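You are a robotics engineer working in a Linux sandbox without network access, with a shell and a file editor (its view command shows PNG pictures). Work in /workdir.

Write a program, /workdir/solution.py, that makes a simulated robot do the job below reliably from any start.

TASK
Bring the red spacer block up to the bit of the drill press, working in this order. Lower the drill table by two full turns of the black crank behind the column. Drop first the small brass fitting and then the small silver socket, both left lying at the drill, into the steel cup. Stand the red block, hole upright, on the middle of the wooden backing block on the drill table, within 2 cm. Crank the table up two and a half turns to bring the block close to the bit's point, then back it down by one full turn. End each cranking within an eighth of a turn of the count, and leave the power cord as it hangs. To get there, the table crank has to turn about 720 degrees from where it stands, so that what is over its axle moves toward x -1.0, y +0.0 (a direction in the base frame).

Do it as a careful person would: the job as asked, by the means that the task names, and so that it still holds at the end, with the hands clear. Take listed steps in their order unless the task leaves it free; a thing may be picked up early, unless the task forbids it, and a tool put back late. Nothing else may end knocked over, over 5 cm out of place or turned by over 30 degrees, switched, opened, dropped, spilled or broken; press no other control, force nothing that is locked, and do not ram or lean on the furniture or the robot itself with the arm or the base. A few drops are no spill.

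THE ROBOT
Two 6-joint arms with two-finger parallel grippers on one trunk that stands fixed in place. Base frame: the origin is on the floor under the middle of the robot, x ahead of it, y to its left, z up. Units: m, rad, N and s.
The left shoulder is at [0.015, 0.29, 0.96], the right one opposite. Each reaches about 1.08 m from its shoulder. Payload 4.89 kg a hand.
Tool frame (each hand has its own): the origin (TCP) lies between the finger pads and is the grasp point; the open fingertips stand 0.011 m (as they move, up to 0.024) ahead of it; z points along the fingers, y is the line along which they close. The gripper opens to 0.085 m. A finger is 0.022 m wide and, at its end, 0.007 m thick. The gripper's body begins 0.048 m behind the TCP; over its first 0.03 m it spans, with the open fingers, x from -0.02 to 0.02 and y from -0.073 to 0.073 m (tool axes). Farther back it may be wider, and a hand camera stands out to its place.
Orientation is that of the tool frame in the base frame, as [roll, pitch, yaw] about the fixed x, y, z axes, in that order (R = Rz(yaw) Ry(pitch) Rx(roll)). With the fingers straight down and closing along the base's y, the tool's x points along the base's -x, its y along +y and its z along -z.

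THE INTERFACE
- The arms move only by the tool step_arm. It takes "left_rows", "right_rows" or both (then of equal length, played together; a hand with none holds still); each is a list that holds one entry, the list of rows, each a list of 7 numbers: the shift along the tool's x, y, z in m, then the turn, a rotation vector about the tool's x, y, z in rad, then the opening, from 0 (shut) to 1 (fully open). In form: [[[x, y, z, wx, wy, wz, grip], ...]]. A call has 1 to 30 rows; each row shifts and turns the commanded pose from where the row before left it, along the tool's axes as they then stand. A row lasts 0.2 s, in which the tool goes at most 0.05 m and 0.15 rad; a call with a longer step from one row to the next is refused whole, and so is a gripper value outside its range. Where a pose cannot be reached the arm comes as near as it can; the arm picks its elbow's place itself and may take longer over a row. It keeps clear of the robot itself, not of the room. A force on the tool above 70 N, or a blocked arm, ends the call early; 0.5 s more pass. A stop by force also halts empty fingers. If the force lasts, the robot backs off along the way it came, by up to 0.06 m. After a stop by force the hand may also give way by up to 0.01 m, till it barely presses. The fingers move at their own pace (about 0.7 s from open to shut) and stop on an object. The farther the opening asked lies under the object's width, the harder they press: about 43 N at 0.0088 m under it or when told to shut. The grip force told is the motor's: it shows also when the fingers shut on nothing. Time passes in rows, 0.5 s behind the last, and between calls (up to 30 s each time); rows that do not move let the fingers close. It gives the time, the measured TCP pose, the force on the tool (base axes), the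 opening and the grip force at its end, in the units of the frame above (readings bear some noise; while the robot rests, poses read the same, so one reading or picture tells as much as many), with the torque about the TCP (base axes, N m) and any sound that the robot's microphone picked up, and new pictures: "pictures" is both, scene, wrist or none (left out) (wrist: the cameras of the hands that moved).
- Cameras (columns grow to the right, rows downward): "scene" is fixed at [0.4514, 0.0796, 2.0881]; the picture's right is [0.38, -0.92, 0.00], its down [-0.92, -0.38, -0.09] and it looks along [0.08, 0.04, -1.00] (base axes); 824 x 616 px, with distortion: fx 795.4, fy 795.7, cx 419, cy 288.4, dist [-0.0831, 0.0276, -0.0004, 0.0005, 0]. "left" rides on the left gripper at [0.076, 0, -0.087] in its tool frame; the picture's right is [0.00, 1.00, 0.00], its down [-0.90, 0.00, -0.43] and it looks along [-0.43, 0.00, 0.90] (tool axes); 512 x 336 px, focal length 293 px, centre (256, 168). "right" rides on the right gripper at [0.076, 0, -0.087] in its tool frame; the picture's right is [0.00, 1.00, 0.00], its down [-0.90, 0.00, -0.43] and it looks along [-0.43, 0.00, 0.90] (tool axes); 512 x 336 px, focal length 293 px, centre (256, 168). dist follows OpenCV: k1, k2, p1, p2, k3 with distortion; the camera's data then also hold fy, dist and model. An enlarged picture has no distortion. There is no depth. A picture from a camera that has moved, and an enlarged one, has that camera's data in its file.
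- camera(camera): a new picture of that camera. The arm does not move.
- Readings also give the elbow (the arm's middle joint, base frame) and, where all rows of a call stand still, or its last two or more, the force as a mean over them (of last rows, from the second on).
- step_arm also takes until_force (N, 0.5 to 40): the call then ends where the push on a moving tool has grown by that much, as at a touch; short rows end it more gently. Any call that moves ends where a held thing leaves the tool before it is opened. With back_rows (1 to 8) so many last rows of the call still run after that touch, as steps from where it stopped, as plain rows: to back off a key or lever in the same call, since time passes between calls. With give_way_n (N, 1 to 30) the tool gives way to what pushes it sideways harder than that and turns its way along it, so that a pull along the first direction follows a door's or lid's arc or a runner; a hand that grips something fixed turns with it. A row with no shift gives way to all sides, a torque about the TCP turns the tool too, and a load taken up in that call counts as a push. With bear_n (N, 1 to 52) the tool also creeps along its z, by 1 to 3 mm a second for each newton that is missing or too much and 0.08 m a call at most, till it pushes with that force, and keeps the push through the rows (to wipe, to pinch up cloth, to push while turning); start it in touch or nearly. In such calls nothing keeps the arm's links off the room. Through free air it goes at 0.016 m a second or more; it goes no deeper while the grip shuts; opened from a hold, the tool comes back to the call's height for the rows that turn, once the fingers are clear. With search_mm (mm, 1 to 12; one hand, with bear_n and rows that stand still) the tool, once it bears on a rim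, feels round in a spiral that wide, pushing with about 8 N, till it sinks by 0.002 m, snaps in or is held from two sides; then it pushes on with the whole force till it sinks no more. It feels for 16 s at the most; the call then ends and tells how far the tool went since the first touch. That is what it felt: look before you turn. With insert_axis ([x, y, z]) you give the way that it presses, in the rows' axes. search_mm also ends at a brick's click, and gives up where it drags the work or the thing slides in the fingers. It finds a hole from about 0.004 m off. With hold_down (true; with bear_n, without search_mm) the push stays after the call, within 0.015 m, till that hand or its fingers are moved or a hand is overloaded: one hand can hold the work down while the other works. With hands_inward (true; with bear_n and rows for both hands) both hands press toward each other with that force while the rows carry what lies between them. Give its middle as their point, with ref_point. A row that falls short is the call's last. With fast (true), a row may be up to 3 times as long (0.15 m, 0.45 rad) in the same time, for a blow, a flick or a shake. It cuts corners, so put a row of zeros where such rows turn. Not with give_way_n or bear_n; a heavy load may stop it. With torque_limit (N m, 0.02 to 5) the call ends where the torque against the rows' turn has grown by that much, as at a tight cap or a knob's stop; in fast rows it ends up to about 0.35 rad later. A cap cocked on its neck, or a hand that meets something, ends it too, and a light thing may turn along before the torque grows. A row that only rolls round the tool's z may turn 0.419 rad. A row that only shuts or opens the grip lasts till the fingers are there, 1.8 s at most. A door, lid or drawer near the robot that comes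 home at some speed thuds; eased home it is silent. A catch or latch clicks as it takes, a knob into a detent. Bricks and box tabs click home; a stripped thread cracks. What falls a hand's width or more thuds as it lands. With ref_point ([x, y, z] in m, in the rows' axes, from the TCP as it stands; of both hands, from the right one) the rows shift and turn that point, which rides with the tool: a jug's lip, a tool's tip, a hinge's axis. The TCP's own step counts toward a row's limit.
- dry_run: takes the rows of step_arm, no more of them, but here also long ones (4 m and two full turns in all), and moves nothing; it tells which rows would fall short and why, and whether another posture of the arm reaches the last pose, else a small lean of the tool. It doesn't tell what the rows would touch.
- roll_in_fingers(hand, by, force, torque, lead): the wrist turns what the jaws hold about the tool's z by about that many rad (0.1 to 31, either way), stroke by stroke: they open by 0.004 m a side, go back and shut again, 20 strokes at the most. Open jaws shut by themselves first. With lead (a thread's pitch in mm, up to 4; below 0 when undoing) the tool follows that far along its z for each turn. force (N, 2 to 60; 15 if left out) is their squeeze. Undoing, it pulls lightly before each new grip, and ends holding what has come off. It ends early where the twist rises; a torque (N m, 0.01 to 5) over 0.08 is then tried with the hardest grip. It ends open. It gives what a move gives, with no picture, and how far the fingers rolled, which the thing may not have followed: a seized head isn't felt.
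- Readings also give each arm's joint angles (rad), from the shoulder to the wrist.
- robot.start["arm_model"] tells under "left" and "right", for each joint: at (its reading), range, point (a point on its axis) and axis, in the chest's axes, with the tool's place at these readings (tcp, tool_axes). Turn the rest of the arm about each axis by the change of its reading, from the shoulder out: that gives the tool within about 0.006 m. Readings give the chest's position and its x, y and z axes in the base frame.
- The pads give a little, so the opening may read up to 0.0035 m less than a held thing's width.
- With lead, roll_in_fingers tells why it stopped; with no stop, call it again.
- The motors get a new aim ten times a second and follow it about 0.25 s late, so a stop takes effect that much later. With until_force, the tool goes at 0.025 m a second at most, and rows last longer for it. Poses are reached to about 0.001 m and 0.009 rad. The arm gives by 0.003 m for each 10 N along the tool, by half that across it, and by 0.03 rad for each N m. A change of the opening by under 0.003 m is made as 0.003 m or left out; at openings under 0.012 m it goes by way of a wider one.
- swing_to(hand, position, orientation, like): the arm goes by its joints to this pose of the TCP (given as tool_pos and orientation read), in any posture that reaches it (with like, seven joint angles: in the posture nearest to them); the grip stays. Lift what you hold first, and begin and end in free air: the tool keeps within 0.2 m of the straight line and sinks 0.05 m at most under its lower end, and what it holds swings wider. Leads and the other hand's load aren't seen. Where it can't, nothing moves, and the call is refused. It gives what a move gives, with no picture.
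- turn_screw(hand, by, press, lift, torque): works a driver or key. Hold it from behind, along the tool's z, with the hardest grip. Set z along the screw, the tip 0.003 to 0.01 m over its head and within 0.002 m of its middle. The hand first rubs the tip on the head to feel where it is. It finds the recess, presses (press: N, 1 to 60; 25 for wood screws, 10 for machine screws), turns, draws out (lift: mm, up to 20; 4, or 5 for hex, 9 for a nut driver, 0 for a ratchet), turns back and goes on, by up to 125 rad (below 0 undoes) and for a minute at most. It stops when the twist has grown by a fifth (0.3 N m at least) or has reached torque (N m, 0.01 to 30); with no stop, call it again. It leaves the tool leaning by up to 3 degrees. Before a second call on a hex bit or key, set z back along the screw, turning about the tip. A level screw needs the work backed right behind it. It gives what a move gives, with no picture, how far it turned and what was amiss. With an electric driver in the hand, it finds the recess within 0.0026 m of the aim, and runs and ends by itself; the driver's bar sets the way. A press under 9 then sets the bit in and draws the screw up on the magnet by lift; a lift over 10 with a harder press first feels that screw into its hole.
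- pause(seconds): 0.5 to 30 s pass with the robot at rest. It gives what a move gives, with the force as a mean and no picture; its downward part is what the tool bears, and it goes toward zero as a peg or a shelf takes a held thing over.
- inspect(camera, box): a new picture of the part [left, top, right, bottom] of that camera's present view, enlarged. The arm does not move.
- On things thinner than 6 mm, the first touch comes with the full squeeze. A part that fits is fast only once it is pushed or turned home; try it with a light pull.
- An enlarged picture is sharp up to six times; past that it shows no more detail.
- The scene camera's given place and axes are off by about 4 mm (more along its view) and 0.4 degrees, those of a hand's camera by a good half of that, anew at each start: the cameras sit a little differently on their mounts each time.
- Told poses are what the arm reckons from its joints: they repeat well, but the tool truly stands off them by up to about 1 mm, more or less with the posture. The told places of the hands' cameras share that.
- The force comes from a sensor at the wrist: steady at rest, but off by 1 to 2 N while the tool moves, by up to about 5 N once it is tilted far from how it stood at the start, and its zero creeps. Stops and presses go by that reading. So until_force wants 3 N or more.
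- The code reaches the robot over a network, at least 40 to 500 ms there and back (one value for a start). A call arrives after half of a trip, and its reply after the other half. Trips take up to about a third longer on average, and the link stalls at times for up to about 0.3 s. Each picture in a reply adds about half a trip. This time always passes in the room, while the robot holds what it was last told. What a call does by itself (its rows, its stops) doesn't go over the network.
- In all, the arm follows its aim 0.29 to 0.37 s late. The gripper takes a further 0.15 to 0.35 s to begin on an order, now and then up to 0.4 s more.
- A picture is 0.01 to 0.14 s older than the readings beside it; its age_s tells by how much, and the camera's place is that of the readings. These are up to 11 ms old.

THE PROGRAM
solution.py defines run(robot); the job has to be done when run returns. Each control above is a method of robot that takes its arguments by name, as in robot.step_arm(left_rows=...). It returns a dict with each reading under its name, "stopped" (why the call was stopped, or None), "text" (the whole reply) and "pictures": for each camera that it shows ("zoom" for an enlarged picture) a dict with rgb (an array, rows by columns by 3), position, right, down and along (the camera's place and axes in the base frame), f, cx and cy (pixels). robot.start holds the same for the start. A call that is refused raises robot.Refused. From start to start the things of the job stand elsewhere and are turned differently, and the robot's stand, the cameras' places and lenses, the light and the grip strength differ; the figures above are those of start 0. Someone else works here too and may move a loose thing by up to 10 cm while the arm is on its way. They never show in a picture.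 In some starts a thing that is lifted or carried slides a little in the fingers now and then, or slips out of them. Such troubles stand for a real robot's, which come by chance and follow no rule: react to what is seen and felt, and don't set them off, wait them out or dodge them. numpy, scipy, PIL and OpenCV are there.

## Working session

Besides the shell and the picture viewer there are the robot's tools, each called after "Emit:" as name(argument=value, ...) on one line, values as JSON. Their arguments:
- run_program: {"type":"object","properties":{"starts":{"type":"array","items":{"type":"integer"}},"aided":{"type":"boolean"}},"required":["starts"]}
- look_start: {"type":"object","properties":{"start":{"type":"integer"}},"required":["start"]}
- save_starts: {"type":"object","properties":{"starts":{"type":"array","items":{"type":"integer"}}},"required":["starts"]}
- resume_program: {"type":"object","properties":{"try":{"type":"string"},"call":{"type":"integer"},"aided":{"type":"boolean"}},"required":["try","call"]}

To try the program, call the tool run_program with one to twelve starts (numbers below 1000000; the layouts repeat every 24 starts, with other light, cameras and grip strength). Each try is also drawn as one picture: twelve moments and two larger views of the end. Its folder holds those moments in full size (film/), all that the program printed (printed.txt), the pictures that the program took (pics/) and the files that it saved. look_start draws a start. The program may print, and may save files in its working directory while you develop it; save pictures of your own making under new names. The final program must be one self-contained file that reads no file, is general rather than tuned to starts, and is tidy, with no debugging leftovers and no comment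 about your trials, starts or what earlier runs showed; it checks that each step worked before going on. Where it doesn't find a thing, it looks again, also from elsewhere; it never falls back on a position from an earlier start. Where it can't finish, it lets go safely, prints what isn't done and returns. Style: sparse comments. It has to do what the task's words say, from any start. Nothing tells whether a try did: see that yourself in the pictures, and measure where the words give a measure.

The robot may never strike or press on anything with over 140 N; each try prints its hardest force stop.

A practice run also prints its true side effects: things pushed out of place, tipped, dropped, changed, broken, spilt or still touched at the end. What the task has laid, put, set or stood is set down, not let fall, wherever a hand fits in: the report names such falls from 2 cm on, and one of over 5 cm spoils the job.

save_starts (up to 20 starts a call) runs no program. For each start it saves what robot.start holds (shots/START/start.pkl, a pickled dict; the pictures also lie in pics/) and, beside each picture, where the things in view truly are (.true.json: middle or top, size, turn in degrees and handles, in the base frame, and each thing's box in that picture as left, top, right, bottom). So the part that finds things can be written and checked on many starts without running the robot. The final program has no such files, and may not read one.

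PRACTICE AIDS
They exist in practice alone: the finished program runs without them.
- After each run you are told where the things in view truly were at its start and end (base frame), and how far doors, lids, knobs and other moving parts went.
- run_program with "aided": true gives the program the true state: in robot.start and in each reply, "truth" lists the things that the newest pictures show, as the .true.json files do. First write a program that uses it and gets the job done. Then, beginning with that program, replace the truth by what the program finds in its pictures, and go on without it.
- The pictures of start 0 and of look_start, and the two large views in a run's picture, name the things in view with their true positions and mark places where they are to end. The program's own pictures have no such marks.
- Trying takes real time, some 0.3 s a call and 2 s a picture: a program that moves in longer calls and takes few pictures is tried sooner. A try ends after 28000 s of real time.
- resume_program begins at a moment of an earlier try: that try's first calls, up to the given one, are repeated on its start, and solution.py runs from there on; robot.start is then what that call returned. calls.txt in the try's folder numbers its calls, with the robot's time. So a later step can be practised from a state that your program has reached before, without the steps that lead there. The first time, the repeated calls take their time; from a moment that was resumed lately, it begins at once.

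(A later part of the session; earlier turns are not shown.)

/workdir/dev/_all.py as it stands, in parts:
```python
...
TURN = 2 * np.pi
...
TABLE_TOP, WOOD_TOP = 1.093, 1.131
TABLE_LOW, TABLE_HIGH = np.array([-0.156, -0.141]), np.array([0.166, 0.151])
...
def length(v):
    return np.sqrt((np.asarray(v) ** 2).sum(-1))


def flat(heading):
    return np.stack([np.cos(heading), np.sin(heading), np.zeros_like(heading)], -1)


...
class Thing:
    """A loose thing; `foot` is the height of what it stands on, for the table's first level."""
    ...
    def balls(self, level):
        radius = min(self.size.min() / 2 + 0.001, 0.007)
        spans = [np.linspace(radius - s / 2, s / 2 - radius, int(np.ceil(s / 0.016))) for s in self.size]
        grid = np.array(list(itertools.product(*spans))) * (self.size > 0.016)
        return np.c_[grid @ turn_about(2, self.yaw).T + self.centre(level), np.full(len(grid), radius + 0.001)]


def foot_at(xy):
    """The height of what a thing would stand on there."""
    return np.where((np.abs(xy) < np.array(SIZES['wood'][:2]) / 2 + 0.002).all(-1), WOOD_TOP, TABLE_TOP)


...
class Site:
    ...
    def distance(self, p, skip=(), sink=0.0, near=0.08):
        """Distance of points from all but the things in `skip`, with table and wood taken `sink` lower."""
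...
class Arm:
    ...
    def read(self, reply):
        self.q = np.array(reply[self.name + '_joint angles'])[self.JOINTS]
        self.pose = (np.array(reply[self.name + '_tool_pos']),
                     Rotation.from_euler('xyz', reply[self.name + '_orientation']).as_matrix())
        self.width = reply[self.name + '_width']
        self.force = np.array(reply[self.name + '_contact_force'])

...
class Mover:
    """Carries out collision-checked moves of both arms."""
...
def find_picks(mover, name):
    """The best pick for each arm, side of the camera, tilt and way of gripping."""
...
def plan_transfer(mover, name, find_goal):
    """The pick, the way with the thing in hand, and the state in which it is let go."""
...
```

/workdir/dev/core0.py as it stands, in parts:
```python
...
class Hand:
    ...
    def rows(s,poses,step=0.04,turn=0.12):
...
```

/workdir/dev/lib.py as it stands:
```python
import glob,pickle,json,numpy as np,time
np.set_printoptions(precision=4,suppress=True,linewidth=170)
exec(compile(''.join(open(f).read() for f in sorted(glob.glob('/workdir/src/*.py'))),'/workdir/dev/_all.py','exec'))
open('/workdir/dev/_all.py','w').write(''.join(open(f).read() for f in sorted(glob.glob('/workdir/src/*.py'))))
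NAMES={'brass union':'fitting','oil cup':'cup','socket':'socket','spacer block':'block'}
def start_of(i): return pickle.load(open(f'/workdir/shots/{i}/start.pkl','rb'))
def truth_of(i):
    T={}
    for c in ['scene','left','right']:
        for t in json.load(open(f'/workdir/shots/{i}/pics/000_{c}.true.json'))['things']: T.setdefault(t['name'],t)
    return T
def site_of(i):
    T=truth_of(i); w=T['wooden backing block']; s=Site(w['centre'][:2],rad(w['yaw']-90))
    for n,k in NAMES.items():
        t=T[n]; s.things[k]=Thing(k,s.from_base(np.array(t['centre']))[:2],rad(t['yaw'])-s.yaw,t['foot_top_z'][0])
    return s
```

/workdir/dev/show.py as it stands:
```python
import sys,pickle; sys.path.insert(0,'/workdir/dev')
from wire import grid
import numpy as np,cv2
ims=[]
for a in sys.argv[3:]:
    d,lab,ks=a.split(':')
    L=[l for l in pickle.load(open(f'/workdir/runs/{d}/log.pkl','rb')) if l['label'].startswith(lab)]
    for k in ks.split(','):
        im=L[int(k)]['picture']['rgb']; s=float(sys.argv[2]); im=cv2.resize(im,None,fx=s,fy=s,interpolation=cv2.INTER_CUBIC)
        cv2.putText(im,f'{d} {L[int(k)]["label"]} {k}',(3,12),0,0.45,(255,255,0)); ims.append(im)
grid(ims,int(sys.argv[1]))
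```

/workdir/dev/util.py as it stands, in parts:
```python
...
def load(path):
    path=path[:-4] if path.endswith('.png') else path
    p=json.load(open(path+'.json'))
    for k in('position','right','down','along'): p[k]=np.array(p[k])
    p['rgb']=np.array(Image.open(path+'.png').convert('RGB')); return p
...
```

View /workdir/runs/013_start197/film.png

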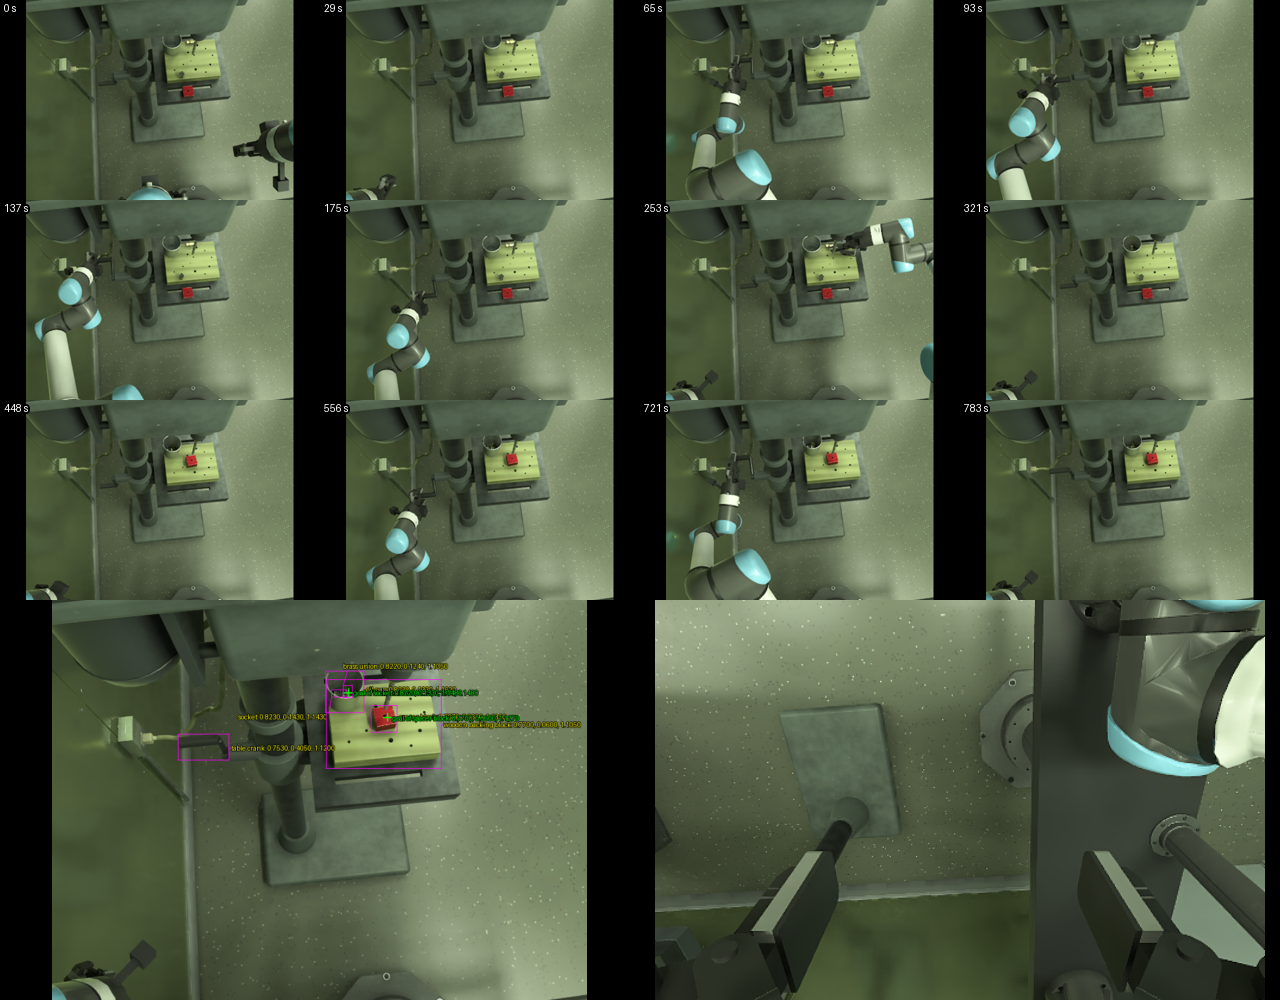

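```bash
cd /workdir; python3 - <<'E'
import pickle,numpy as np
for r in ('013_start196','013_start197'):
    T,EV=pickle.load(open(f'runs/{r}/text.pkl','rb')); EV=np.array(EV)
    print(' '.join('%.0f(%.0f/%.0f/%.0f)'%(e[2]-e[1],*e[3:]) for e in EV))
E
```

```text
-57(3/7/2) -53(5/5/3) -53(4/9/2) -55(3/6/2) -56(2/6/3) -54(2/7/3) -53(1/7/3) -52(6/7/3) -54(8/9/3) -57(4/5/3) -58(5/7/3) -58(1/6/3) -57(2/7/3) 56(5/19/0) 59(7/20/1) 54(4/13/1) 52(3/13/1) 49(3/14/2) 52(1/17/2) 55(2/16/1) 58(3/17/1) 57(4/14/1) 55(3/14/1) 53(4/11/1) 52(2/15/1) 46(7/15/1) 47(3/18/1) 50(5/15/1) 50(5/19/2) 53(3/12/1) -60(1/7/2) -60(2/6/3) -58(5/6/2) -56(2/7/2) -39(5/5/2) -39(7/13/1) -45(4/9/3)
-43(1/11/5) -40(2/12/4) -40(3/7/5) -41(1/1/5) -43(6/3/4) -43(6/1/4) -42(3/9/5) -41(3/10/5) -41(2/12/5) -40(1/12/6) -42(3/8/5) -43(3/5/5) -44(1/4/5) -45(6/3/5) -44(3/6/5) -43(1/8/5) -43(1/10/5) 41(5/17/3) 46(9/21/2) 42(11/22/2) 41(9/16/3) 40(6/14/3) 39(3/9/3) 39(6/8/3) 39(4/16/3) 41(5/14/3) 41(5/15/3) 42(12/21/3) 43(12/18/3) 43(8/14/3) 41(5/12/2) 35(4/10/3) 37(5/8/3) 37(7/16/4) 40(6/12/3) 40(5/14/3) 46(12/20/3) 42(10/16/3) 43(6/15/3) -60(5/4/6) -59(3/9/6) -58(2/13/6) -58(3/11/5) -59(4/10/6) -30(2/3/4) -33(4/5/5)
```

Emit:
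run_program(starts=[262,256,263,243,245,249,251,240,242,246,250,252])

```text
start 262: the program ran to its end; ended at 982 s after 422 calls; force stops 0; side effects: none; picture: runs/014_start262/film.png
truly, at the start (base frame, m): table crank middle [0.804, 0.305, 1.013], turned to -0.0 degrees (shut -2160.0, open 720.0); brass union middle [0.877, 0.046, 1.138], turned 158.0 degrees; oil cup middle [0.836, -0.056, 1.169], turned -119.0 degrees; socket middle [0.752, -0.108, 1.145], turned -110.0 degrees; spacer block middle [0.695, -0.011, 1.106], turned 90.0 degrees; wooden backing block middle [0.82, -0.04, 1.112], turned 90.0 degrees
truly, at the end (base frame, m): table crank middle [0.804, 0.305, 1.12], turned to -179.9 degrees (shut -2160.0, open 720.0); brass union middle [0.852, -0.069, 1.135], turned -166.0 degrees; oil cup middle [0.853, -0.076, 1.162], turned -121.0 degrees; socket middle [0.855, -0.087, 1.145], turned -133.0 degrees; spacer block middle [0.81, -0.031, 1.137], turned 47.0 degrees; wooden backing block middle [0.82, -0.04, 1.105], turned 90.0 degrees
truly, parts that move: table crank turns from -2160 (shut) to 720 (open) degrees: -0 at the start, -720.8 to 176.9 on the way, -179.9 at the end; drill chuck turns from 0 (shut) to 360 (open) degrees: 0 at the start, 0 to 0 on the way, 0 at the end; drill table slides from -90 (shut) to 30 (open) mm: -0 at the start, -30 to 7.4 on the way, -7.5 at the end; drill feed handle turns from 0 (shut) to 150 (open) degrees: -0 at the start, -0 to -0 on the way, -0 at the end
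#138 drop_in_cup['fitting']: the fitting is not in the hand
stand_block miss 12; check_end miss 12; strokes 49 maxF [10. 23.  5.]

start 256: the program ran to its end; ended at 983 s after 427 calls; force stops 0; side effects: none; picture: runs/014_start256/film.png
truly, at the start (base frame, m): table crank middle [0.247, 1.173, 1.013], turned to -0.0 degrees (shut -2160.0, open 720.0); brass union middle [0.554, 0.968, 1.138], turned -61.0 degrees; oil cup middle [0.485, 1.022, 1.169], turned -118.0 degrees; socket middle [0.457, 0.89, 1.145], turned 173.0 degrees; spacer block middle [0.393, 0.872, 1.106], turned 135.0 degrees; wooden backing block middle [0.502, 0.94, 1.112], turned 135.0 degrees
truly, at the end (base frame, m): table crank middle [0.247, 1.174, 1.12], turned to -179.6 degrees (shut -2160.0, open 720.0); oil cup middle [0.485, 1.023, 1.162], turned -119.0 degrees; socket middle [0.496, 1.022, 1.142], turned 139.0 degrees; spacer block middle [0.502, 0.94, 1.137], turned 124.0 degrees; wooden backing block middle [0.502, 0.94, 1.105], turned 135.0 degrees
truly, parts that move: table crank turns from -2160 (shut) to 720 (open) degrees: -0 at the start, -720.2 to 177.8 on the way, -179.6 at the end; drill chuck turns from 0 (shut) to 360 (open) degrees: 0 at the start, 0 to 0 on the way, 0 at the end; drill quill slides from 0 (shut) to 90 (open) mm: -0 at the start, -0 to -0 on the way, -0 at the end; drill table slides from -90 (shut) to 30 (open) mm: -0 at the start, -30 to 7.4 on the way, -7.5 at the end; belt guard lid turns from 0 (shut) to 100 (open) degrees: -0 at the start, -0 to -0 on the way, -0 at the end; drill feed handle turns from 0 (shut) to 150 (open) degrees: -0 at the start, -0 to -0 on the way, -0 at the end
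#186 stand_block[]: stopped in row 7 (left hand): the held thing left the tool; the comman
stand_block miss 1; check_end miss 1; strokes 75 maxF [ 7. 19.  3.]

start 263: the program ran to its end; ended at 1025 s after 422 calls; force stops 0; side effects: none; picture: runs/014_start263/film.png
truly, at the start (base frame, m): table crank middle [0.714, -0.282, 1.013], turned to -0.0 degrees (shut -2160.0, open 720.0); brass union middle [0.478, -0.522, 1.138], turned 17.0 degrees; oil cup middle [0.571, -0.521, 1.169], turned 45.0 degrees; socket middle [0.434, -0.556, 1.145], turned 104.0 degrees; spacer block middle [0.413, -0.429, 1.106], turned 45.0 degrees; wooden backing block middle [0.481, -0.537, 1.112], turned 45.0 degrees; drill chuck middle [0.483, -0.541, 1.331], turned to 0.0 degrees (shut 0.0, open 360.0); drill quill middle [0.487, -0.556, 1.441], slid to -0.0 (shut 0.0, open 0.09)
truly, at the end (base frame, m): table crank middle [0.713, -0.282, 1.12], turned to -180.6 degrees (shut -2160.0, open 720.0); brass union middle [0.571, -0.525, 1.135], turned -42.0 degrees; oil cup middle [0.571, -0.521, 1.162], turned 45.0 degrees; socket middle [0.586, -0.516, 1.142], turned 152.0 degrees; spacer block middle [0.479, -0.538, 1.136], turned 33.0 degrees; wooden backing block middle [0.481, -0.537, 1.105], turned 45.0 degrees
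truly, parts that move: table crank turns from -2160 (shut) to 720 (open) degrees: -0 at the start, -721.4 to 178.4 on the way, -180.6 at the end; drill chuck turns from 0 (shut) to 360 (open) degrees: 0 at the start, 0 to 0 on the way, 0 at the end; drill quill slides from 0 (shut) to 90 (open) mm: -0 at the start, -0 to -0 on the way, -0 at the end; drill table slides from -90 (shut) to 30 (open) mm: -0 at the start, -30.1 to 7.4 on the way, -7.5 at the end; drill feed handle turns from 0 (shut) to 150 (open) degrees: -0 at the start, -0 to -0 on the way, -0 at the end
stand_block miss 2; check_end miss 2; strokes 74 maxF [ 7. 24.  2.]

start 243: the program ran to its end; ended at 917 s after 340 calls; force stops 0; side effects: none; picture: runs/014_start243/film.png
truly, at the start (base frame, m): table crank middle [0.804, 0.355, 1.013], turned to -0.0 degrees (shut -2160.0, open 720.0); brass union middle [0.853, -0.01, 1.138], turned -2.0 degrees; oil cup middle [0.857, 0.061, 1.169], turned 61.0 degrees; socket middle [0.8, -0.017, 1.145], turned -10.0 degrees; spacer block middle [0.695, 0.039, 1.106], turned 90.0 degrees; wooden backing block middle [0.82, 0.01, 1.112], turned 90.0 degrees
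truly, at the end (base frame, m): table crank middle [0.803, 0.355, 1.12], turned to -180.6 degrees (shut -2160.0, open 720.0); oil cup middle [0.85, 0.062, 1.162], turned 61.0 degrees; socket middle [0.852, 0.061, 1.155], turned 7.0 degrees; spacer block middle [0.817, 0.008, 1.136], turned 136.0 degrees; wooden backing block middle [0.82, 0.01, 1.105], turned 90.0 degrees
truly, parts that move: table crank turns from -2160 (shut) to 720 (open) degrees: -0 at the start, -719.9 to 178.2 on the way, -180.6 at the end; drill chuck turns from 0 (shut) to 360 (open) degrees: 0 at the start, 0 to 0 on the way, 0 at the end; drill table slides from -90 (shut) to 30 (open) mm: -0 at the start, -30 to 7.4 on the way, -7.5 at the end; drill feed handle turns from 0 (shut) to 150 (open) degrees: -0 at the start, -0 to -0 on the way, -0 at the end
stand_block miss 2; check_end miss 2; strokes 48 maxF [10. 24.  6.]

start 245: the program ran to its end; ended at 763 s after 336 calls; force stops 0; side effects: none; picture: runs/014_start245/film.png
truly, at the start (base frame, m): table crank middle [0.754, 0.405, 1.013], turned to -0.0 degrees (shut -2160.0, open 720.0); brass union middle [0.841, 0.05, 1.138], turned -89.0 degrees; oil cup middle [0.822, 0.135, 1.169], turned 90.0 degrees; socket middle [0.703, 0.109, 1.145], turned -106.0 degrees; spacer block middle [0.645, 0.089, 1.106], turned 90.0 degrees; wooden backing block middle [0.77, 0.06, 1.112], turned 90.0 degrees; drill chuck middle [0.774, 0.059, 1.331], turned to 0.0 degrees (shut 0.0, open 360.0)
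truly, at the end (base frame, m): table crank middle [0.753, 0.405, 1.12], turned to -180.6 degrees (shut -2160.0, open 720.0); brass union middle [0.82, 0.145, 1.135], turned -162.0 degrees; oil cup middle [0.823, 0.137, 1.162], turned 91.0 degrees; socket middle [0.825, 0.126, 1.145], turned -160.0 degrees; spacer block middle [0.771, 0.06, 1.136], turned 93.0 degrees; wooden backing block middle [0.77, 0.06, 1.105], turned 90.0 degrees
truly, parts that move: table crank turns from -2160 (shut) to 720 (open) degrees: -0 at the start, -719.6 to 175.8 on the way, -180.6 at the end; drill chuck turns from 0 (shut) to 360 (open) degrees: 0 at the start, 0 to 0 on the way, 0 at the end; drill table slides from -90 (shut) to 30 (open) mm: -0 at the start, -30 to 7.3 on the way, -7.5 at the end; drill feed handle turns from 0 (shut) to 150 (open) degrees: -0 at the start, -0 to -0 on the way, -0 at the end
stand_block miss 2; check_end miss 3; strokes 46 maxF [13. 17.  1.]

start 249: the program ran to its end; ended at 923 s after 345 calls; force stops 0; side effects: none; picture: runs/014_start249/film.png
truly, at the start (base frame, m): table crank middle [0.704, 0.355, 1.013], turned to -0.0 degrees (shut -2160.0, open 720.0); brass union middle [0.773, 0.003, 1.138], turned 79.0 degrees; oil cup middle [0.734, 0.077, 1.169], turned -93.0 degrees; socket middle [0.691, -0.055, 1.145], turned 103.0 degrees; spacer block middle [0.595, 0.039, 1.106], turned 90.0 degrees; wooden backing block middle [0.72, 0.01, 1.112], turned 90.0 degrees; drill chuck middle [0.724, 0.009, 1.331], turned to 0.0 degrees (shut 0.0, open 360.0)
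truly, at the end (base frame, m): table crank middle [0.704, 0.355, 1.12], turned to -180.3 degrees (shut -2160.0, open 720.0); brass union middle [0.733, 0.068, 1.135], turned -7.0 degrees; oil cup middle [0.734, 0.077, 1.162], turned -93.0 degrees; socket middle [0.735, 0.088, 1.142], turned 166.0 degrees; spacer block middle [0.719, 0.011, 1.136], turned 148.0 degrees; wooden backing block middle [0.72, 0.01, 1.105], turned 90.0 degrees
truly, parts that move: table crank turns from -2160 (shut) to 720 (open) degrees: -0 at the start, -719.8 to 176.7 on the way, -180.3 at the end; drill chuck turns from 0 (shut) to 360 (open) degrees: 0 at the start, 0 to 0 on the way, 0 at the end; drill table slides from -90 (shut) to 30 (open) mm: -0 at the start, -30 to 7.4 on the way, -7.5 at the end; belt guard lid turns from 0 (shut) to 100 (open) degrees: -0 at the start, -0 to -0 on the way, -0 at the end; drill feed handle turns from 0 (shut) to 150 (open) degrees: -0 at the start, -0 to -0 on the way, -0 at the end
stand_block miss 3; check_end miss 3; strokes 48 maxF [ 7. 18.  5.]

start 251: the program ran to its end; ended at 835 s after 344 calls; force stops 0; side effects: none; picture: runs/014_start251/film.png
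truly, at the start (base frame, m): table crank middle [0.854, 0.305, 1.013], turned to -0.0 degrees (shut -2160.0, open 720.0); brass union middle [0.923, -0.052, 1.138], turned 83.0 degrees; oil cup middle [0.922, 0.035, 1.169], turned 90.0 degrees; socket middle [0.821, -0.088, 1.145], turned 64.0 degrees; spacer block middle [0.745, -0.011, 1.106], turned 90.0 degrees; wooden backing block middle [0.87, -0.04, 1.112], turned 90.0 degrees
truly, at the end (base frame, m): table crank middle [0.854, 0.305, 1.12], turned to -179.6 degrees (shut -2160.0, open 720.0); brass union middle [0.919, 0.029, 1.135], turned -29.0 degrees; oil cup middle [0.922, 0.036, 1.162], turned 90.0 degrees; socket middle [0.931, 0.047, 1.142], turned 67.0 degrees; spacer block middle [0.871, -0.039, 1.137], turned 93.0 degrees; wooden backing block middle [0.87, -0.04, 1.105], turned 90.0 degrees
truly, parts that move: table crank turns from -2160 (shut) to 720 (open) degrees: -0 at the start, -719.6 to 177.3 on the way, -179.6 at the end; drill chuck turns from 0 (shut) to 360 (open) degrees: 0 at the start, 0 to 0 on the way, 0 at the end; drill table slides from -90 (shut) to 30 (open) mm: -0 at the start, -30 to 7.4 on the way, -7.5 at the end; drill feed handle turns from 0 (shut) to 150 (open) degrees: -0 at the start, -0 to -0 on the way, -0 at the end
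stand_block miss 1; check_end miss 2; strokes 48 maxF [10. 20.  5.]

start 240: the program ran to its end; ended at 823 s after 346 calls; force stops 0; side effects: none; picture: runs/014_start240/film.png
truly, at the start (base frame, m): table crank middle [0.704, 0.305, 1.013], turned to -0.0 degrees (shut -2160.0, open 720.0); brass union middle [0.72, -0.044, 1.138], turned 158.0 degrees; oil cup middle [0.772, 0.035, 1.169], turned 90.0 degrees; socket middle [0.664, -0.099, 1.145], turned -89.0 degrees; spacer block middle [0.595, -0.011, 1.106], turned 90.0 degrees; wooden backing block middle [0.72, -0.04, 1.112], turned 90.0 degrees; drill chuck middle [0.724, -0.041, 1.331], turned to 0.0 degrees (shut 0.0, open 360.0)
truly, at the end (base frame, m): table crank middle [0.704, 0.305, 1.12], turned to -180.3 degrees (shut -2160.0, open 720.0); brass union middle [0.772, 0.046, 1.135], turned -179.0 degrees; oil cup middle [0.772, 0.037, 1.162], turned 90.0 degrees; socket middle [0.771, 0.026, 1.144], turned 96.0 degrees; spacer block middle [0.718, -0.04, 1.136], turned 91.0 degrees; wooden backing block middle [0.72, -0.04, 1.105], turned 90.0 degrees
truly, parts that move: table crank turns from -2160 (shut) to 720 (open) degrees: -0 at the start, -719.3 to 177.3 on the way, -180.3 at the end; drill chuck turns from 0 (shut) to 360 (open) degrees: 0 at the start, 0 to 0 on the way, 0 at the end; drill table slides from -90 (shut) to 30 (open) mm: -0 at the start, -30 to 7.4 on the way, -7.5 at the end; drill feed handle turns from 0 (shut) to 150 (open) degrees: -0 at the start, -0 to -0 on the way, -0 at the end
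stand_block miss 1; check_end miss 0; strokes 48 maxF [ 7. 21.  3.]

start 242: the program ran to its end; ended at 864 s after 340 calls; force stops 0; side effects: none; picture: runs/014_start242/film.png
truly, at the start (base frame, m): table crank middle [0.804, 0.305, 1.013], turned to -0.0 degrees (shut -2160.0, open 720.0); brass union middle [0.793, -0.033, 1.138], turned -11.0 degrees; oil cup middle [0.872, 0.035, 1.169], turned 90.0 degrees; socket middle [0.807, 0.01, 1.145], turned 93.0 degrees; spacer block middle [0.695, -0.011, 1.106], turned 90.0 degrees; wooden backing block middle [0.82, -0.04, 1.112], turned 90.0 degrees; drill chuck middle [0.824, -0.041, 1.331], turned to 0.0 degrees (shut 0.0, open 360.0)
truly, at the end (base frame, m): table crank middle [0.803, 0.305, 1.12], turned to -180.4 degrees (shut -2160.0, open 720.0); brass union middle [0.872, 0.035, 1.135], turned 16.0 degrees; oil cup middle [0.872, 0.035, 1.162], turned 90.0 degrees; socket middle [0.878, 0.024, 1.153], turned 116.0 degrees; spacer block middle [0.82, -0.04, 1.136], turned 90.0 degrees; wooden backing block middle [0.82, -0.04, 1.105], turned 90.0 degrees
truly, parts that move: table crank turns from -2160 (shut) to 720 (open) degrees: -0 at the start, -720 to 178.4 on the way, -180.4 at the end; drill chuck turns from 0 (shut) to 360 (open) degrees: 0 at the start, 0 to 0 on the way, 0 at the end; drill table slides from -90 (shut) to 30 (open) mm: -0 at the start, -30 to 7.4 on the way, -7.5 at the end; drill feed handle turns from 0 (shut) to 150 (open) degrees: -0 at the start, -0 to -0 on the way, -0 at the end
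stand_block miss 1; check_end miss 1; strokes 44 maxF [ 8. 24.  5.]

start 246: the program ran to its end; ended at 880 s after 347 calls; force stops 0; side effects: none; picture: runs/014_start246/film.png
truly, at the start (base frame, m): table crank middle [0.704, 0.355, 1.013], turned to -0.0 degrees (shut -2160.0, open 720.0); brass union middle [0.713, -0.045, 1.138], turned 37.0 degrees; oil cup middle [0.739, 0.062, 1.169], turned 103.0 degrees; socket middle [0.665, 0.03, 1.145], turned -180.0 degrees; spacer block middle [0.595, 0.039, 1.106], turned 90.0 degrees; wooden backing block middle [0.72, 0.01, 1.112], turned 90.0 degrees; drill chuck middle [0.724, 0.009, 1.331], turned to 0.0 degrees (shut 0.0, open 360.0)
truly, at the end (base frame, m): table crank middle [0.703, 0.355, 1.12], turned to -181.3 degrees (shut -2160.0, open 720.0); brass union middle [0.735, 0.061, 1.135], turned 23.0 degrees; oil cup middle [0.737, 0.064, 1.162], turned 104.0 degrees; socket middle [0.745, 0.064, 1.155], turned -179.0 degrees; spacer block middle [0.72, 0.001, 1.136], turned 162.0 degrees; wooden backing block middle [0.72, 0.01, 1.105], turned 90.0 degrees
truly, parts that move: table crank turns from -2160 (shut) to 720 (open) degrees: -0 at the start, -719.7 to 177.9 on the way, -181.3 at the end; drill chuck turns from 0 (shut) to 360 (open) degrees: 0 at the start, 0 to 0 on the way, 0 at the end; drill table slides from -90 (shut) to 30 (open) mm: -0 at the start, -30 to 7.4 on the way, -7.6 at the end; drill feed handle turns from 0 (shut) to 150 (open) degrees: -0 at the start, -0 to -0 on the way, -0 at the end
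stand_block miss 8; check_end miss 8; strokes 48 maxF [ 8. 19.  6.]

start 250: the program ran to its end; ended at 1049 s after 388 calls; force stops 0; side effects: none; picture: runs/014_start250/film.png
truly, at the start (base frame, m): table crank middle [0.704, 0.305, 1.013], turned to -0.0 degrees (shut -2160.0, open 720.0); brass union middle [0.69, -0.029, 1.138], turned -121.0 degrees; oil cup middle [0.769, -0.01, 1.169], turned -95.0 degrees; socket middle [0.735, -0.089, 1.145], turned 59.0 degrees; spacer block middle [0.595, -0.011, 1.106], turned 90.0 degrees; wooden backing block middle [0.72, -0.04, 1.112], turned 90.0 degrees; drill chuck middle [0.724, -0.041, 1.331], turned to 0.0 degrees (shut 0.0, open 360.0)
truly, at the end (base frame, m): table crank middle [0.703, 0.305, 1.12], turned to -180.6 degrees (shut -2160.0, open 720.0); brass union middle [0.783, -0.026, 1.135], turned -138.0 degrees; oil cup middle [0.778, -0.02, 1.162], turned -95.0 degrees; socket middle [0.788, -0.032, 1.151], turned -35.0 degrees; spacer block middle [0.716, -0.04, 1.136], turned 106.0 degrees; wooden backing block middle [0.72, -0.04, 1.105], turned 90.0 degrees
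truly, parts that move: table crank turns from -2160 (shut) to 720 (open) degrees: -0 at the start, -720.3 to 177 on the way, -180.6 at the end; drill chuck turns from 0 (shut) to 360 (open) degrees: 0 at the start, 0 to 0 on the way, 0 at the end; drill table slides from -90 (shut) to 30 (open) mm: -0 at the start, -30 to 7.4 on the way, -7.5 at the end; drill feed handle turns from 0 (shut) to 150 (open) degrees: -0 at the start, -0 to -0 on the way, -0 at the end
#139 drop_in_cup['socket']: stopped in row 7 (left hand): the held thing left the tool; the comman
#164 drop_in_cup['socket']: stopped in row 11 (left hand): the held thing left the tool; the comma
stand_block miss 1; check_end miss 1; strokes 48 maxF [ 8. 18.  3.]

start 252: the program ran to its end; ended at 845 s after 354 calls; force stops 0; side effects: none; picture: runs/014_start252/film.png
truly, at the start (base frame, m): table crank middle [0.704, 0.355, 1.013], turned to -0.0 degrees (shut -2160.0, open 720.0); brass union middle [0.664, -0.029, 1.138], turned 40.0 degrees; oil cup middle [0.736, 0.068, 1.169], turned 173.0 degrees; socket middle [0.665, 0.03, 1.145], turned -180.0 degrees; spacer block middle [0.595, 0.039, 1.106], turned 90.0 degrees; wooden backing block middle [0.72, 0.01, 1.112], turned 90.0 degrees; drill chuck middle [0.724, 0.009, 1.331], turned to 0.0 degrees (shut 0.0, open 360.0)
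truly, at the end (base frame, m): table crank middle [0.703, 0.355, 1.12], turned to -180.7 degrees (shut -2160.0, open 720.0); brass union middle [0.732, 0.067, 1.135], turned -14.0 degrees; oil cup middle [0.736, 0.068, 1.162], turned 173.0 degrees; socket middle [0.744, 0.078, 1.152], turned 163.0 degrees; spacer block middle [0.718, 0.008, 1.136], turned 152.0 degrees; wooden backing block middle [0.72, 0.01, 1.105], turned 90.0 degrees
truly, parts that move: table crank turns from -2160 (shut) to 720 (open) degrees: -0 at the start, -719.4 to 177.5 on the way, -180.7 at the end; drill chuck turns from 0 (shut) to 360 (open) degrees: 0 at the start, 0 to 0 on the way, 0 at the end; drill table slides from -90 (shut) to 30 (open) mm: -0 at the start, -30 to 7.4 on the way, -7.5 at the end; drill feed handle turns from 0 (shut) to 150 (open) degrees: -0 at the start, -0 to -0 on the way, -0 at the end
stand_block miss 1; check_end miss 1; strokes 48 maxF [ 7. 20.  4.]
```

```bash
cd /workdir; cat > dev/calls.py <<'E'
import pickle,sys,numpy as np
np.set_printoptions(precision=4,suppress=True,linewidth=200)
T,EV=pickle.load(open(f'/workdir/runs/{sys.argv[1]}/text.pkl','rb'))
for i in range(int(sys.argv[2]),int(sys.argv[3])):
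    k,kw,r=T[i]
    if k!='step_arm': print(i+1,k); continue
    a='left' if 'left_rows' in kw else 'right'; rows=np.array(kw[a+'_rows'][0])
    print(i+1,a[0],len(rows),'g%.4f'%(rows[-1,6]*0.085),kw.get('until_force',''),np.array(r[a+'_tool_pos']),'w',r[a+'_width'],'F',r[a+'_contact_force'],r[a+'_gripper_force'],(r['stopped'] or '')[:60])
E
python3 dev/calls.py 014_start262 132 138; python3 dev/calls.py 014_start256 181 187; python3 dev/calls.py 014_start250 134 140;  python3 dev/calls.py 014_start250 159 165
python3 - <<'E'
import pickle
for r in ('262','256','243','250'):
    L=pickle.load(open(f'/workdir/runs/014_start{r}/log.pkl','rb')); print(r,[(i,l['call']) for i,l in enumerate([l for l in L if l['label']=='confirm'])],[l['call'] for l in L if l['label']=='survey'])
E
ls runs/014_start243/film
```

```text
133 r 26 g0.0370  [0.8206 0.0489 1.1433] w 0.0375 F [0.7, -2.5, 0.2] 0.1 
134 camera
135 r 5 g0.0370 8 [0.8675 0.0467 1.1291] w 0.0375 F [0.2, -2.2, -0.3] 0.1 
136 r 1 g0.0030  [0.8665 0.0465 1.1367] w 0.0 F [0.0, -3.3, 11.7] 5.7 
137 r 1 g0.0370  [0.8665 0.0465 1.1366] w 0.0367 F [1.2, -2.5, -0.6] 0.1 
138 r 5 g0.0370  [0.8211 0.051  1.1379] w 0.0367 F [1.2, -2.2, -0.4] 0.1 
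182 l 5 g0.0620 8 [0.3874 0.8659 1.092 ] w 0.0623 F [1.2, 0.1, -1.1] 0.0 
183 l 1 g0.0280  [0.3878 0.8666 1.0921] w 0.04 F [1.2, 0.6, -0.6] 35.6 
184 dry_run
185 l 18 g0.0280  [0.3875 0.8662 1.1376] w 0.0283 F [1.0, 0.4, -0.8] 0.1 stopped in row 7 (left hand): the held thing left the tool; 
186 l 5 g0.0280  [0.362  0.8381 1.1696] w 0.0283 F [1.4, 0.5, -1.1] 0.0 
187 dry_run
135 l 5 g0.0440 8 [ 0.727  -0.0909  1.1324] w 0.0443 F [1.0, -0.7, 1.9] 0.0 
136 l 1 g0.0100  [ 0.727  -0.091   1.1322] w 0.0231 F [0.1, -0.7, 1.9] 27.5 
137 dry_run
138 l 22 g0.0100  [ 0.7017 -0.083   1.1757] w 0.0105 F [1.4, -0.5, 0.7] 0.1 stopped in row 7 (left hand): the held thing left the tool; 
139 l 5 g0.0100  [ 0.6689 -0.0901  1.2131] w 0.0105 F [1.2, -1.2, 0.7] 0.0 
140 dry_run
160 l 5 g0.0440 8 [ 0.7178 -0.0864  1.1322] w 0.0443 F [1.2, -0.9, 1.9] 0.0 
161 l 1 g0.0100  [ 0.7178 -0.0865  1.1324] w 0.0208 F [1.1, -0.7, 2.1] 27.4 
162 dry_run
163 l 19 g0.0100  [ 0.6711 -0.0216  1.1787] w 0.0105 F [0.4, -0.7, 1.4] 0.1 stopped in row 11 (left hand): the held thing left the tool;
164 l 5 g0.0100  [ 0.6404 -0.0235  1.2175] w 0.0105 F [0.9, 0.3, 1.3] 0.1 
165 dry_run
262 [(0, 107), (1, 134), (2, 162), (3, 169), (4, 194), (5, 199), (6, 222), (7, 248)] [4, 9, 14, 88, 93, 100, 118, 123, 128, 146, 151, 156, 176, 181, 186, 206, 211, 216, 235, 240, 245, 261, 266, 272, 408, 413, 420]
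256 [(0, 125), (1, 132), (2, 154), (3, 159), (4, 181), (5, 203)] [4, 9, 12, 111, 116, 121, 141, 146, 151, 168, 173, 178, 190, 195, 200, 218, 223, 228, 415, 420, 425]
243 [(0, 108), (1, 115), (2, 140), (3, 145), (4, 168)] [4, 9, 14, 90, 95, 102, 124, 129, 134, 154, 159, 164, 184, 189, 195, 326, 331, 338]
250 [(0, 104), (1, 109), (2, 134), (3, 159), (4, 184), (5, 189), (6, 216)] [4, 11, 14, 88, 93, 100, 119, 124, 130, 144, 149, 155, 169, 174, 180, 199, 204, 210, 230, 235, 243, 374, 379, 386]
00_0s.png
01_46s.png
02_73s.png
03_120s.png
04_153s.png
05_220s.png
06_282s.png
07_391s.png
08_504s.png
09_695s.png
10_813s.png
11_917s.png
```

```bash
cd /workdir; python3 - <<'E'
import pickle,numpy as np
from scipy.spatial.transform import Rotation
np.set_printoptions(precision=4,suppress=True,linewidth=200)
T,EV=pickle.load(open('runs/014_start262/text.pkl','rb'))
for i in (134,135,162,163):
    r=T[i][2]; a='right' if 'right_rows' in T[i][1] else 'left'; R=Rotation.from_euler('xyz',r[a+'_orientation']).as_matrix(); print(i+1,a,np.array(r[a+'_tool_pos']),'z',R[:,2],'y',R[:,1],r[a+'_width'],r[a+'_contact_force'],r[a+'_ft_torque'])
L=pickle.load(open('runs/014_start262/log.pkl','rb'))
for l in L:
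    if l['label']=='confirm' and 'fitting' in l['things']: print(l['call'],l['site'][:2],l['things']['fitting'])
E
python3 dev/show.py 3 1 014_start262:confirm:1,2 014_start250:confirm:5 014_start243:confirm:3 014_start256:confirm:3 014_start256:survey:12
```

```text
135 right [0.8675 0.0467 1.1291] z [ 0.7751 -0.0555 -0.6294] y [0.0723 0.9974 0.001 ] 0.0375 [0.2, -2.2, -0.3] [0.2, 0.0, 0.28]
136 right [0.8665 0.0465 1.1367] z [ 0.781  -0.0521 -0.6224] y [0.0673 0.9977 0.001 ] 0.0 [0.0, -3.3, 11.7] [0.15, 0.0, 0.24]
163 right [0.8642 0.0483 1.128 ] z [ 0.7745 -0.046  -0.631 ] y [0.0622 0.9981 0.0035] 0.0375 [0.6, -2.4, 0.4] [0.22, 0.11, 0.3]
164 right [0.864  0.0483 1.1282] z [ 0.7812 -0.0489 -0.6224] y [0.0633 0.998  0.001 ] 0.0151 [0.5, -2.5, 1.2] [0.23, 0.11, 0.31]
107 (array([ 0.82  , -0.0402]), np.float64(0.0007689289984604944)) (array([0.058 , 0.0867]), np.float64(2.715885265262448), np.float64(1.131), False)
134 (array([ 0.8199, -0.0401]), np.float64(0.0008686170086428707)) (array([0.058 , 0.0865]), np.float64(2.721330239331116), np.float64(1.131), False)
162 (array([ 0.8199, -0.0401]), np.float64(0.0008686170086428707)) (array([0.0552, 0.0882]), np.float64(2.9051707188680997), np.float64(1.131), False)
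169 (array([ 0.8199, -0.0401]), np.float64(0.0008686170086428707)) (array([0.0552, 0.0882]), np.float64(2.9051707188680997), np.float64(1.131), False)
```

View /workdir/dev/v.png

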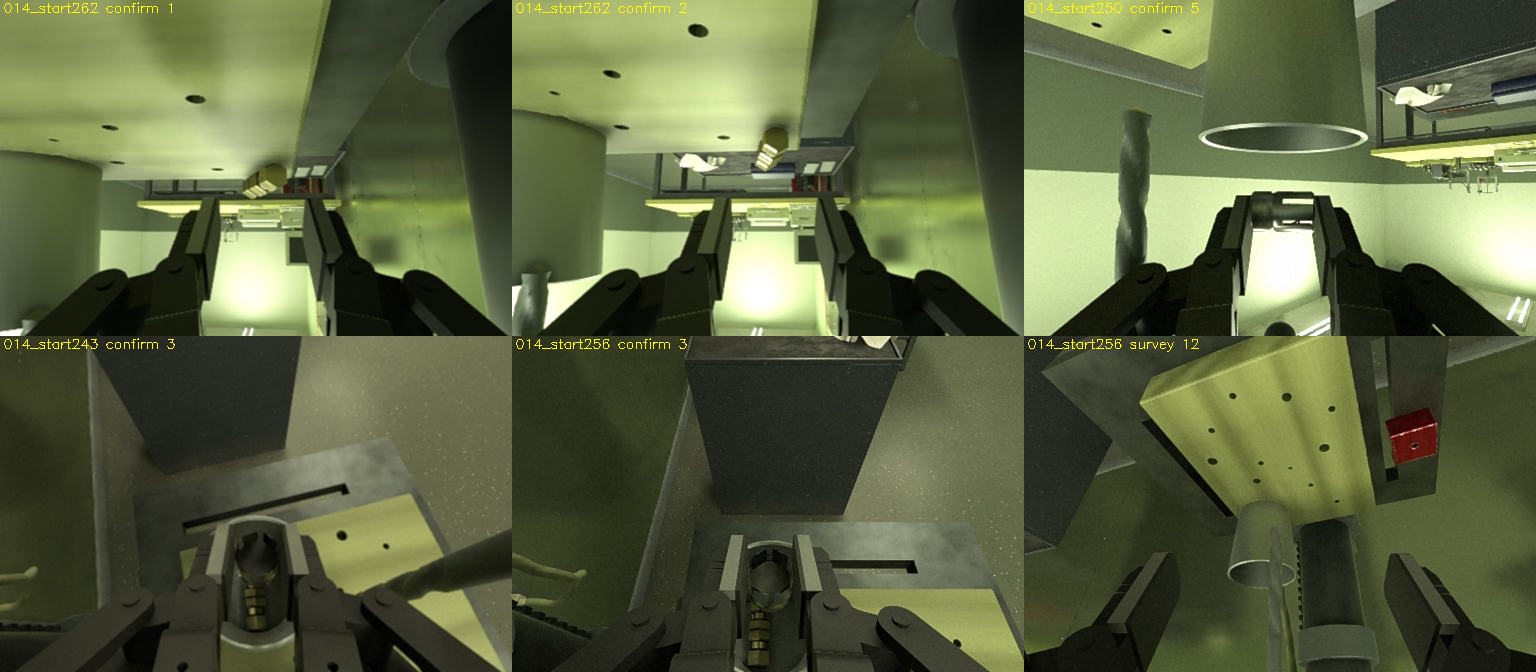

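```bash
cd /workdir; cat > dev/moves.py <<'E'
import pickle,sys,glob,numpy as np
for d in sorted(sum([glob.glob('/workdir/runs/'+p) for p in sys.argv[1:]],[])):
    L=pickle.load(open(d+'/log.pkl','rb')); last={}; o=[]
    for l in L:
        for k,t in l['things'].items():
            if k in last:
                m=np.linalg.norm(t[0]-last[k][0])
                if m>0.007 and not(k=='block' and np.linalg.norm(t[0])<0.02) or t[3]!=last[k][3]: o.append('#%d %s %.0f%s'%(l['call'],k,1000*m,' tipped'*t[3]))
            last[k]=t
    if o: print(d[-12:],*o,sep=' | ')
E
python3 dev/moves.py '013*' '014*'; grep -h moved runs/0*/printed.txt | grep -v "oil cup" | head; grep -l "moved spacer" runs/0*/printed.txt
cat > dev/mc.py <<'E'
exec(open('/workdir/dev/lib.py').read())
import sys
class R: pass
name,seed,n=sys.argv[1],int(sys.argv[2]),int(sys.argv[3]); rng=np.random.default_rng(seed); out=[]
tip=name=='tipped'; name='block' if tip else name
for it in range(n):
    i=int(rng.integers(24)); r=R(); r.start=start_of(i); m=Mover(r); m.site=s=site_of(i); m.active=m.arms[0]; s.crank=-2*TURN
    if i==22: s.things['cup'].xy=np.array([0.033,-0.036])
    for k in {'fitting':[],'socket':['fitting'],'block':['fitting','socket']}[name]: del s.things[k]
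    old=s.things[name]
    for _ in range(1000):
        xy=old.xy+rng.uniform(0.02,0.1)*flat(np.array(rng.uniform(0,TURN)))[:2]
        t=Thing(name,xy,rng.uniform(0,TURN),float(foot_at(xy)),tip)
        if (xy<TABLE_LOW+0.012).any() or (xy>TABLE_HIGH-0.012).any(): continue
        if t.foot==WOOD_TOP and (np.abs(xy)>np.array([0.074,0.099])).any(): continue
        b=t.balls(s.level)
        if (s.distance(b[:,:3],(name,),0.0 if t.foot==TABLE_TOP and 0 else 0.012)-b[:,3]).min()>0.0 and length(xy-s.things['cup'].xy)>0.04: break
    s.things[name]=t; t0=time.time()
    try: p,route,st=plan_transfer(m,name,find_stand if name=='block' else find_drop); res='ok'
    except Failure: res='nopick' if not find_picks(m,name) else 'noway'
    out.append((i,t,res,time.time()-t0))
    if res!='ok': print(i,res,(xy*1000).round(),'yaw %.0f'%np.degrees(t.yaw),'wood' if t.foot==WOOD_TOP else 'table','cup',(s.things['cup'].xy*1000).round(),flush=True)
print(name,sum(o[2]=='ok' for o in out),'/',n,'time',np.percentile([o[3] for o in out],[50,100]))
E
export OMP_NUM_THREADS=1; timeout 560 python3 dev/mc.py socket 0 50 > dev/o1.txt 2>&1 & timeout 560 python3 dev/mc.py fitting 0 50 > dev/o2.txt 2>&1; wait; cat dev/o1.txt dev/o2.txt
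```

```text
014_start250 | #134 cup 14 | #144 socket 33 | #159 socket 23 | #169 socket 83 | #184 socket 22
014_start262 | #118 cup 25
  moved brass union [0.812, 0.025, 1.108] [0.91, 0.024, 1.208] 167.0 8 confirm cup
  moved brass union [0.91, 0.024, 1.208] [0.912, 0.038, 1.112] 174.0 0 confirm cup
  moved socket [0.836, -0.075, 1.116] [0.908, 0.028, 1.209] 0.0 6 confirm cup
  moved socket [0.908, 0.028, 1.209] [0.905, 0.021, 1.116] -74.0 86 confirm cup
  moved spacer block [0.745, -0.011, 1.076] [0.87, -0.041, 1.125] 89.0 0 confirm cup
  moved socket [0.003 0.003 0.035] 0 crank 5
runs/006_start7/printed.txt
3 nopick [66. 11.] yaw 303 wood cup [37. 51.]
socket 49 / 50 time [ 3.3387 17.464 ]
18 nopick [-31. -58.] yaw 195 wood cup [ 41. -50.]
22 nopick [70. 63.] yaw 283 wood cup [ 33. -36.]
5 nopick [101.   9.] yaw 209 table cup [52. 75.]
3 nopick [ 99. -17.] yaw 278 table cup [37. 51.]
21 nopick [103. -49.] yaw 281 table cup [52. 75.]
fitting 45 / 50 time [ 4.4409 18.7931]
```

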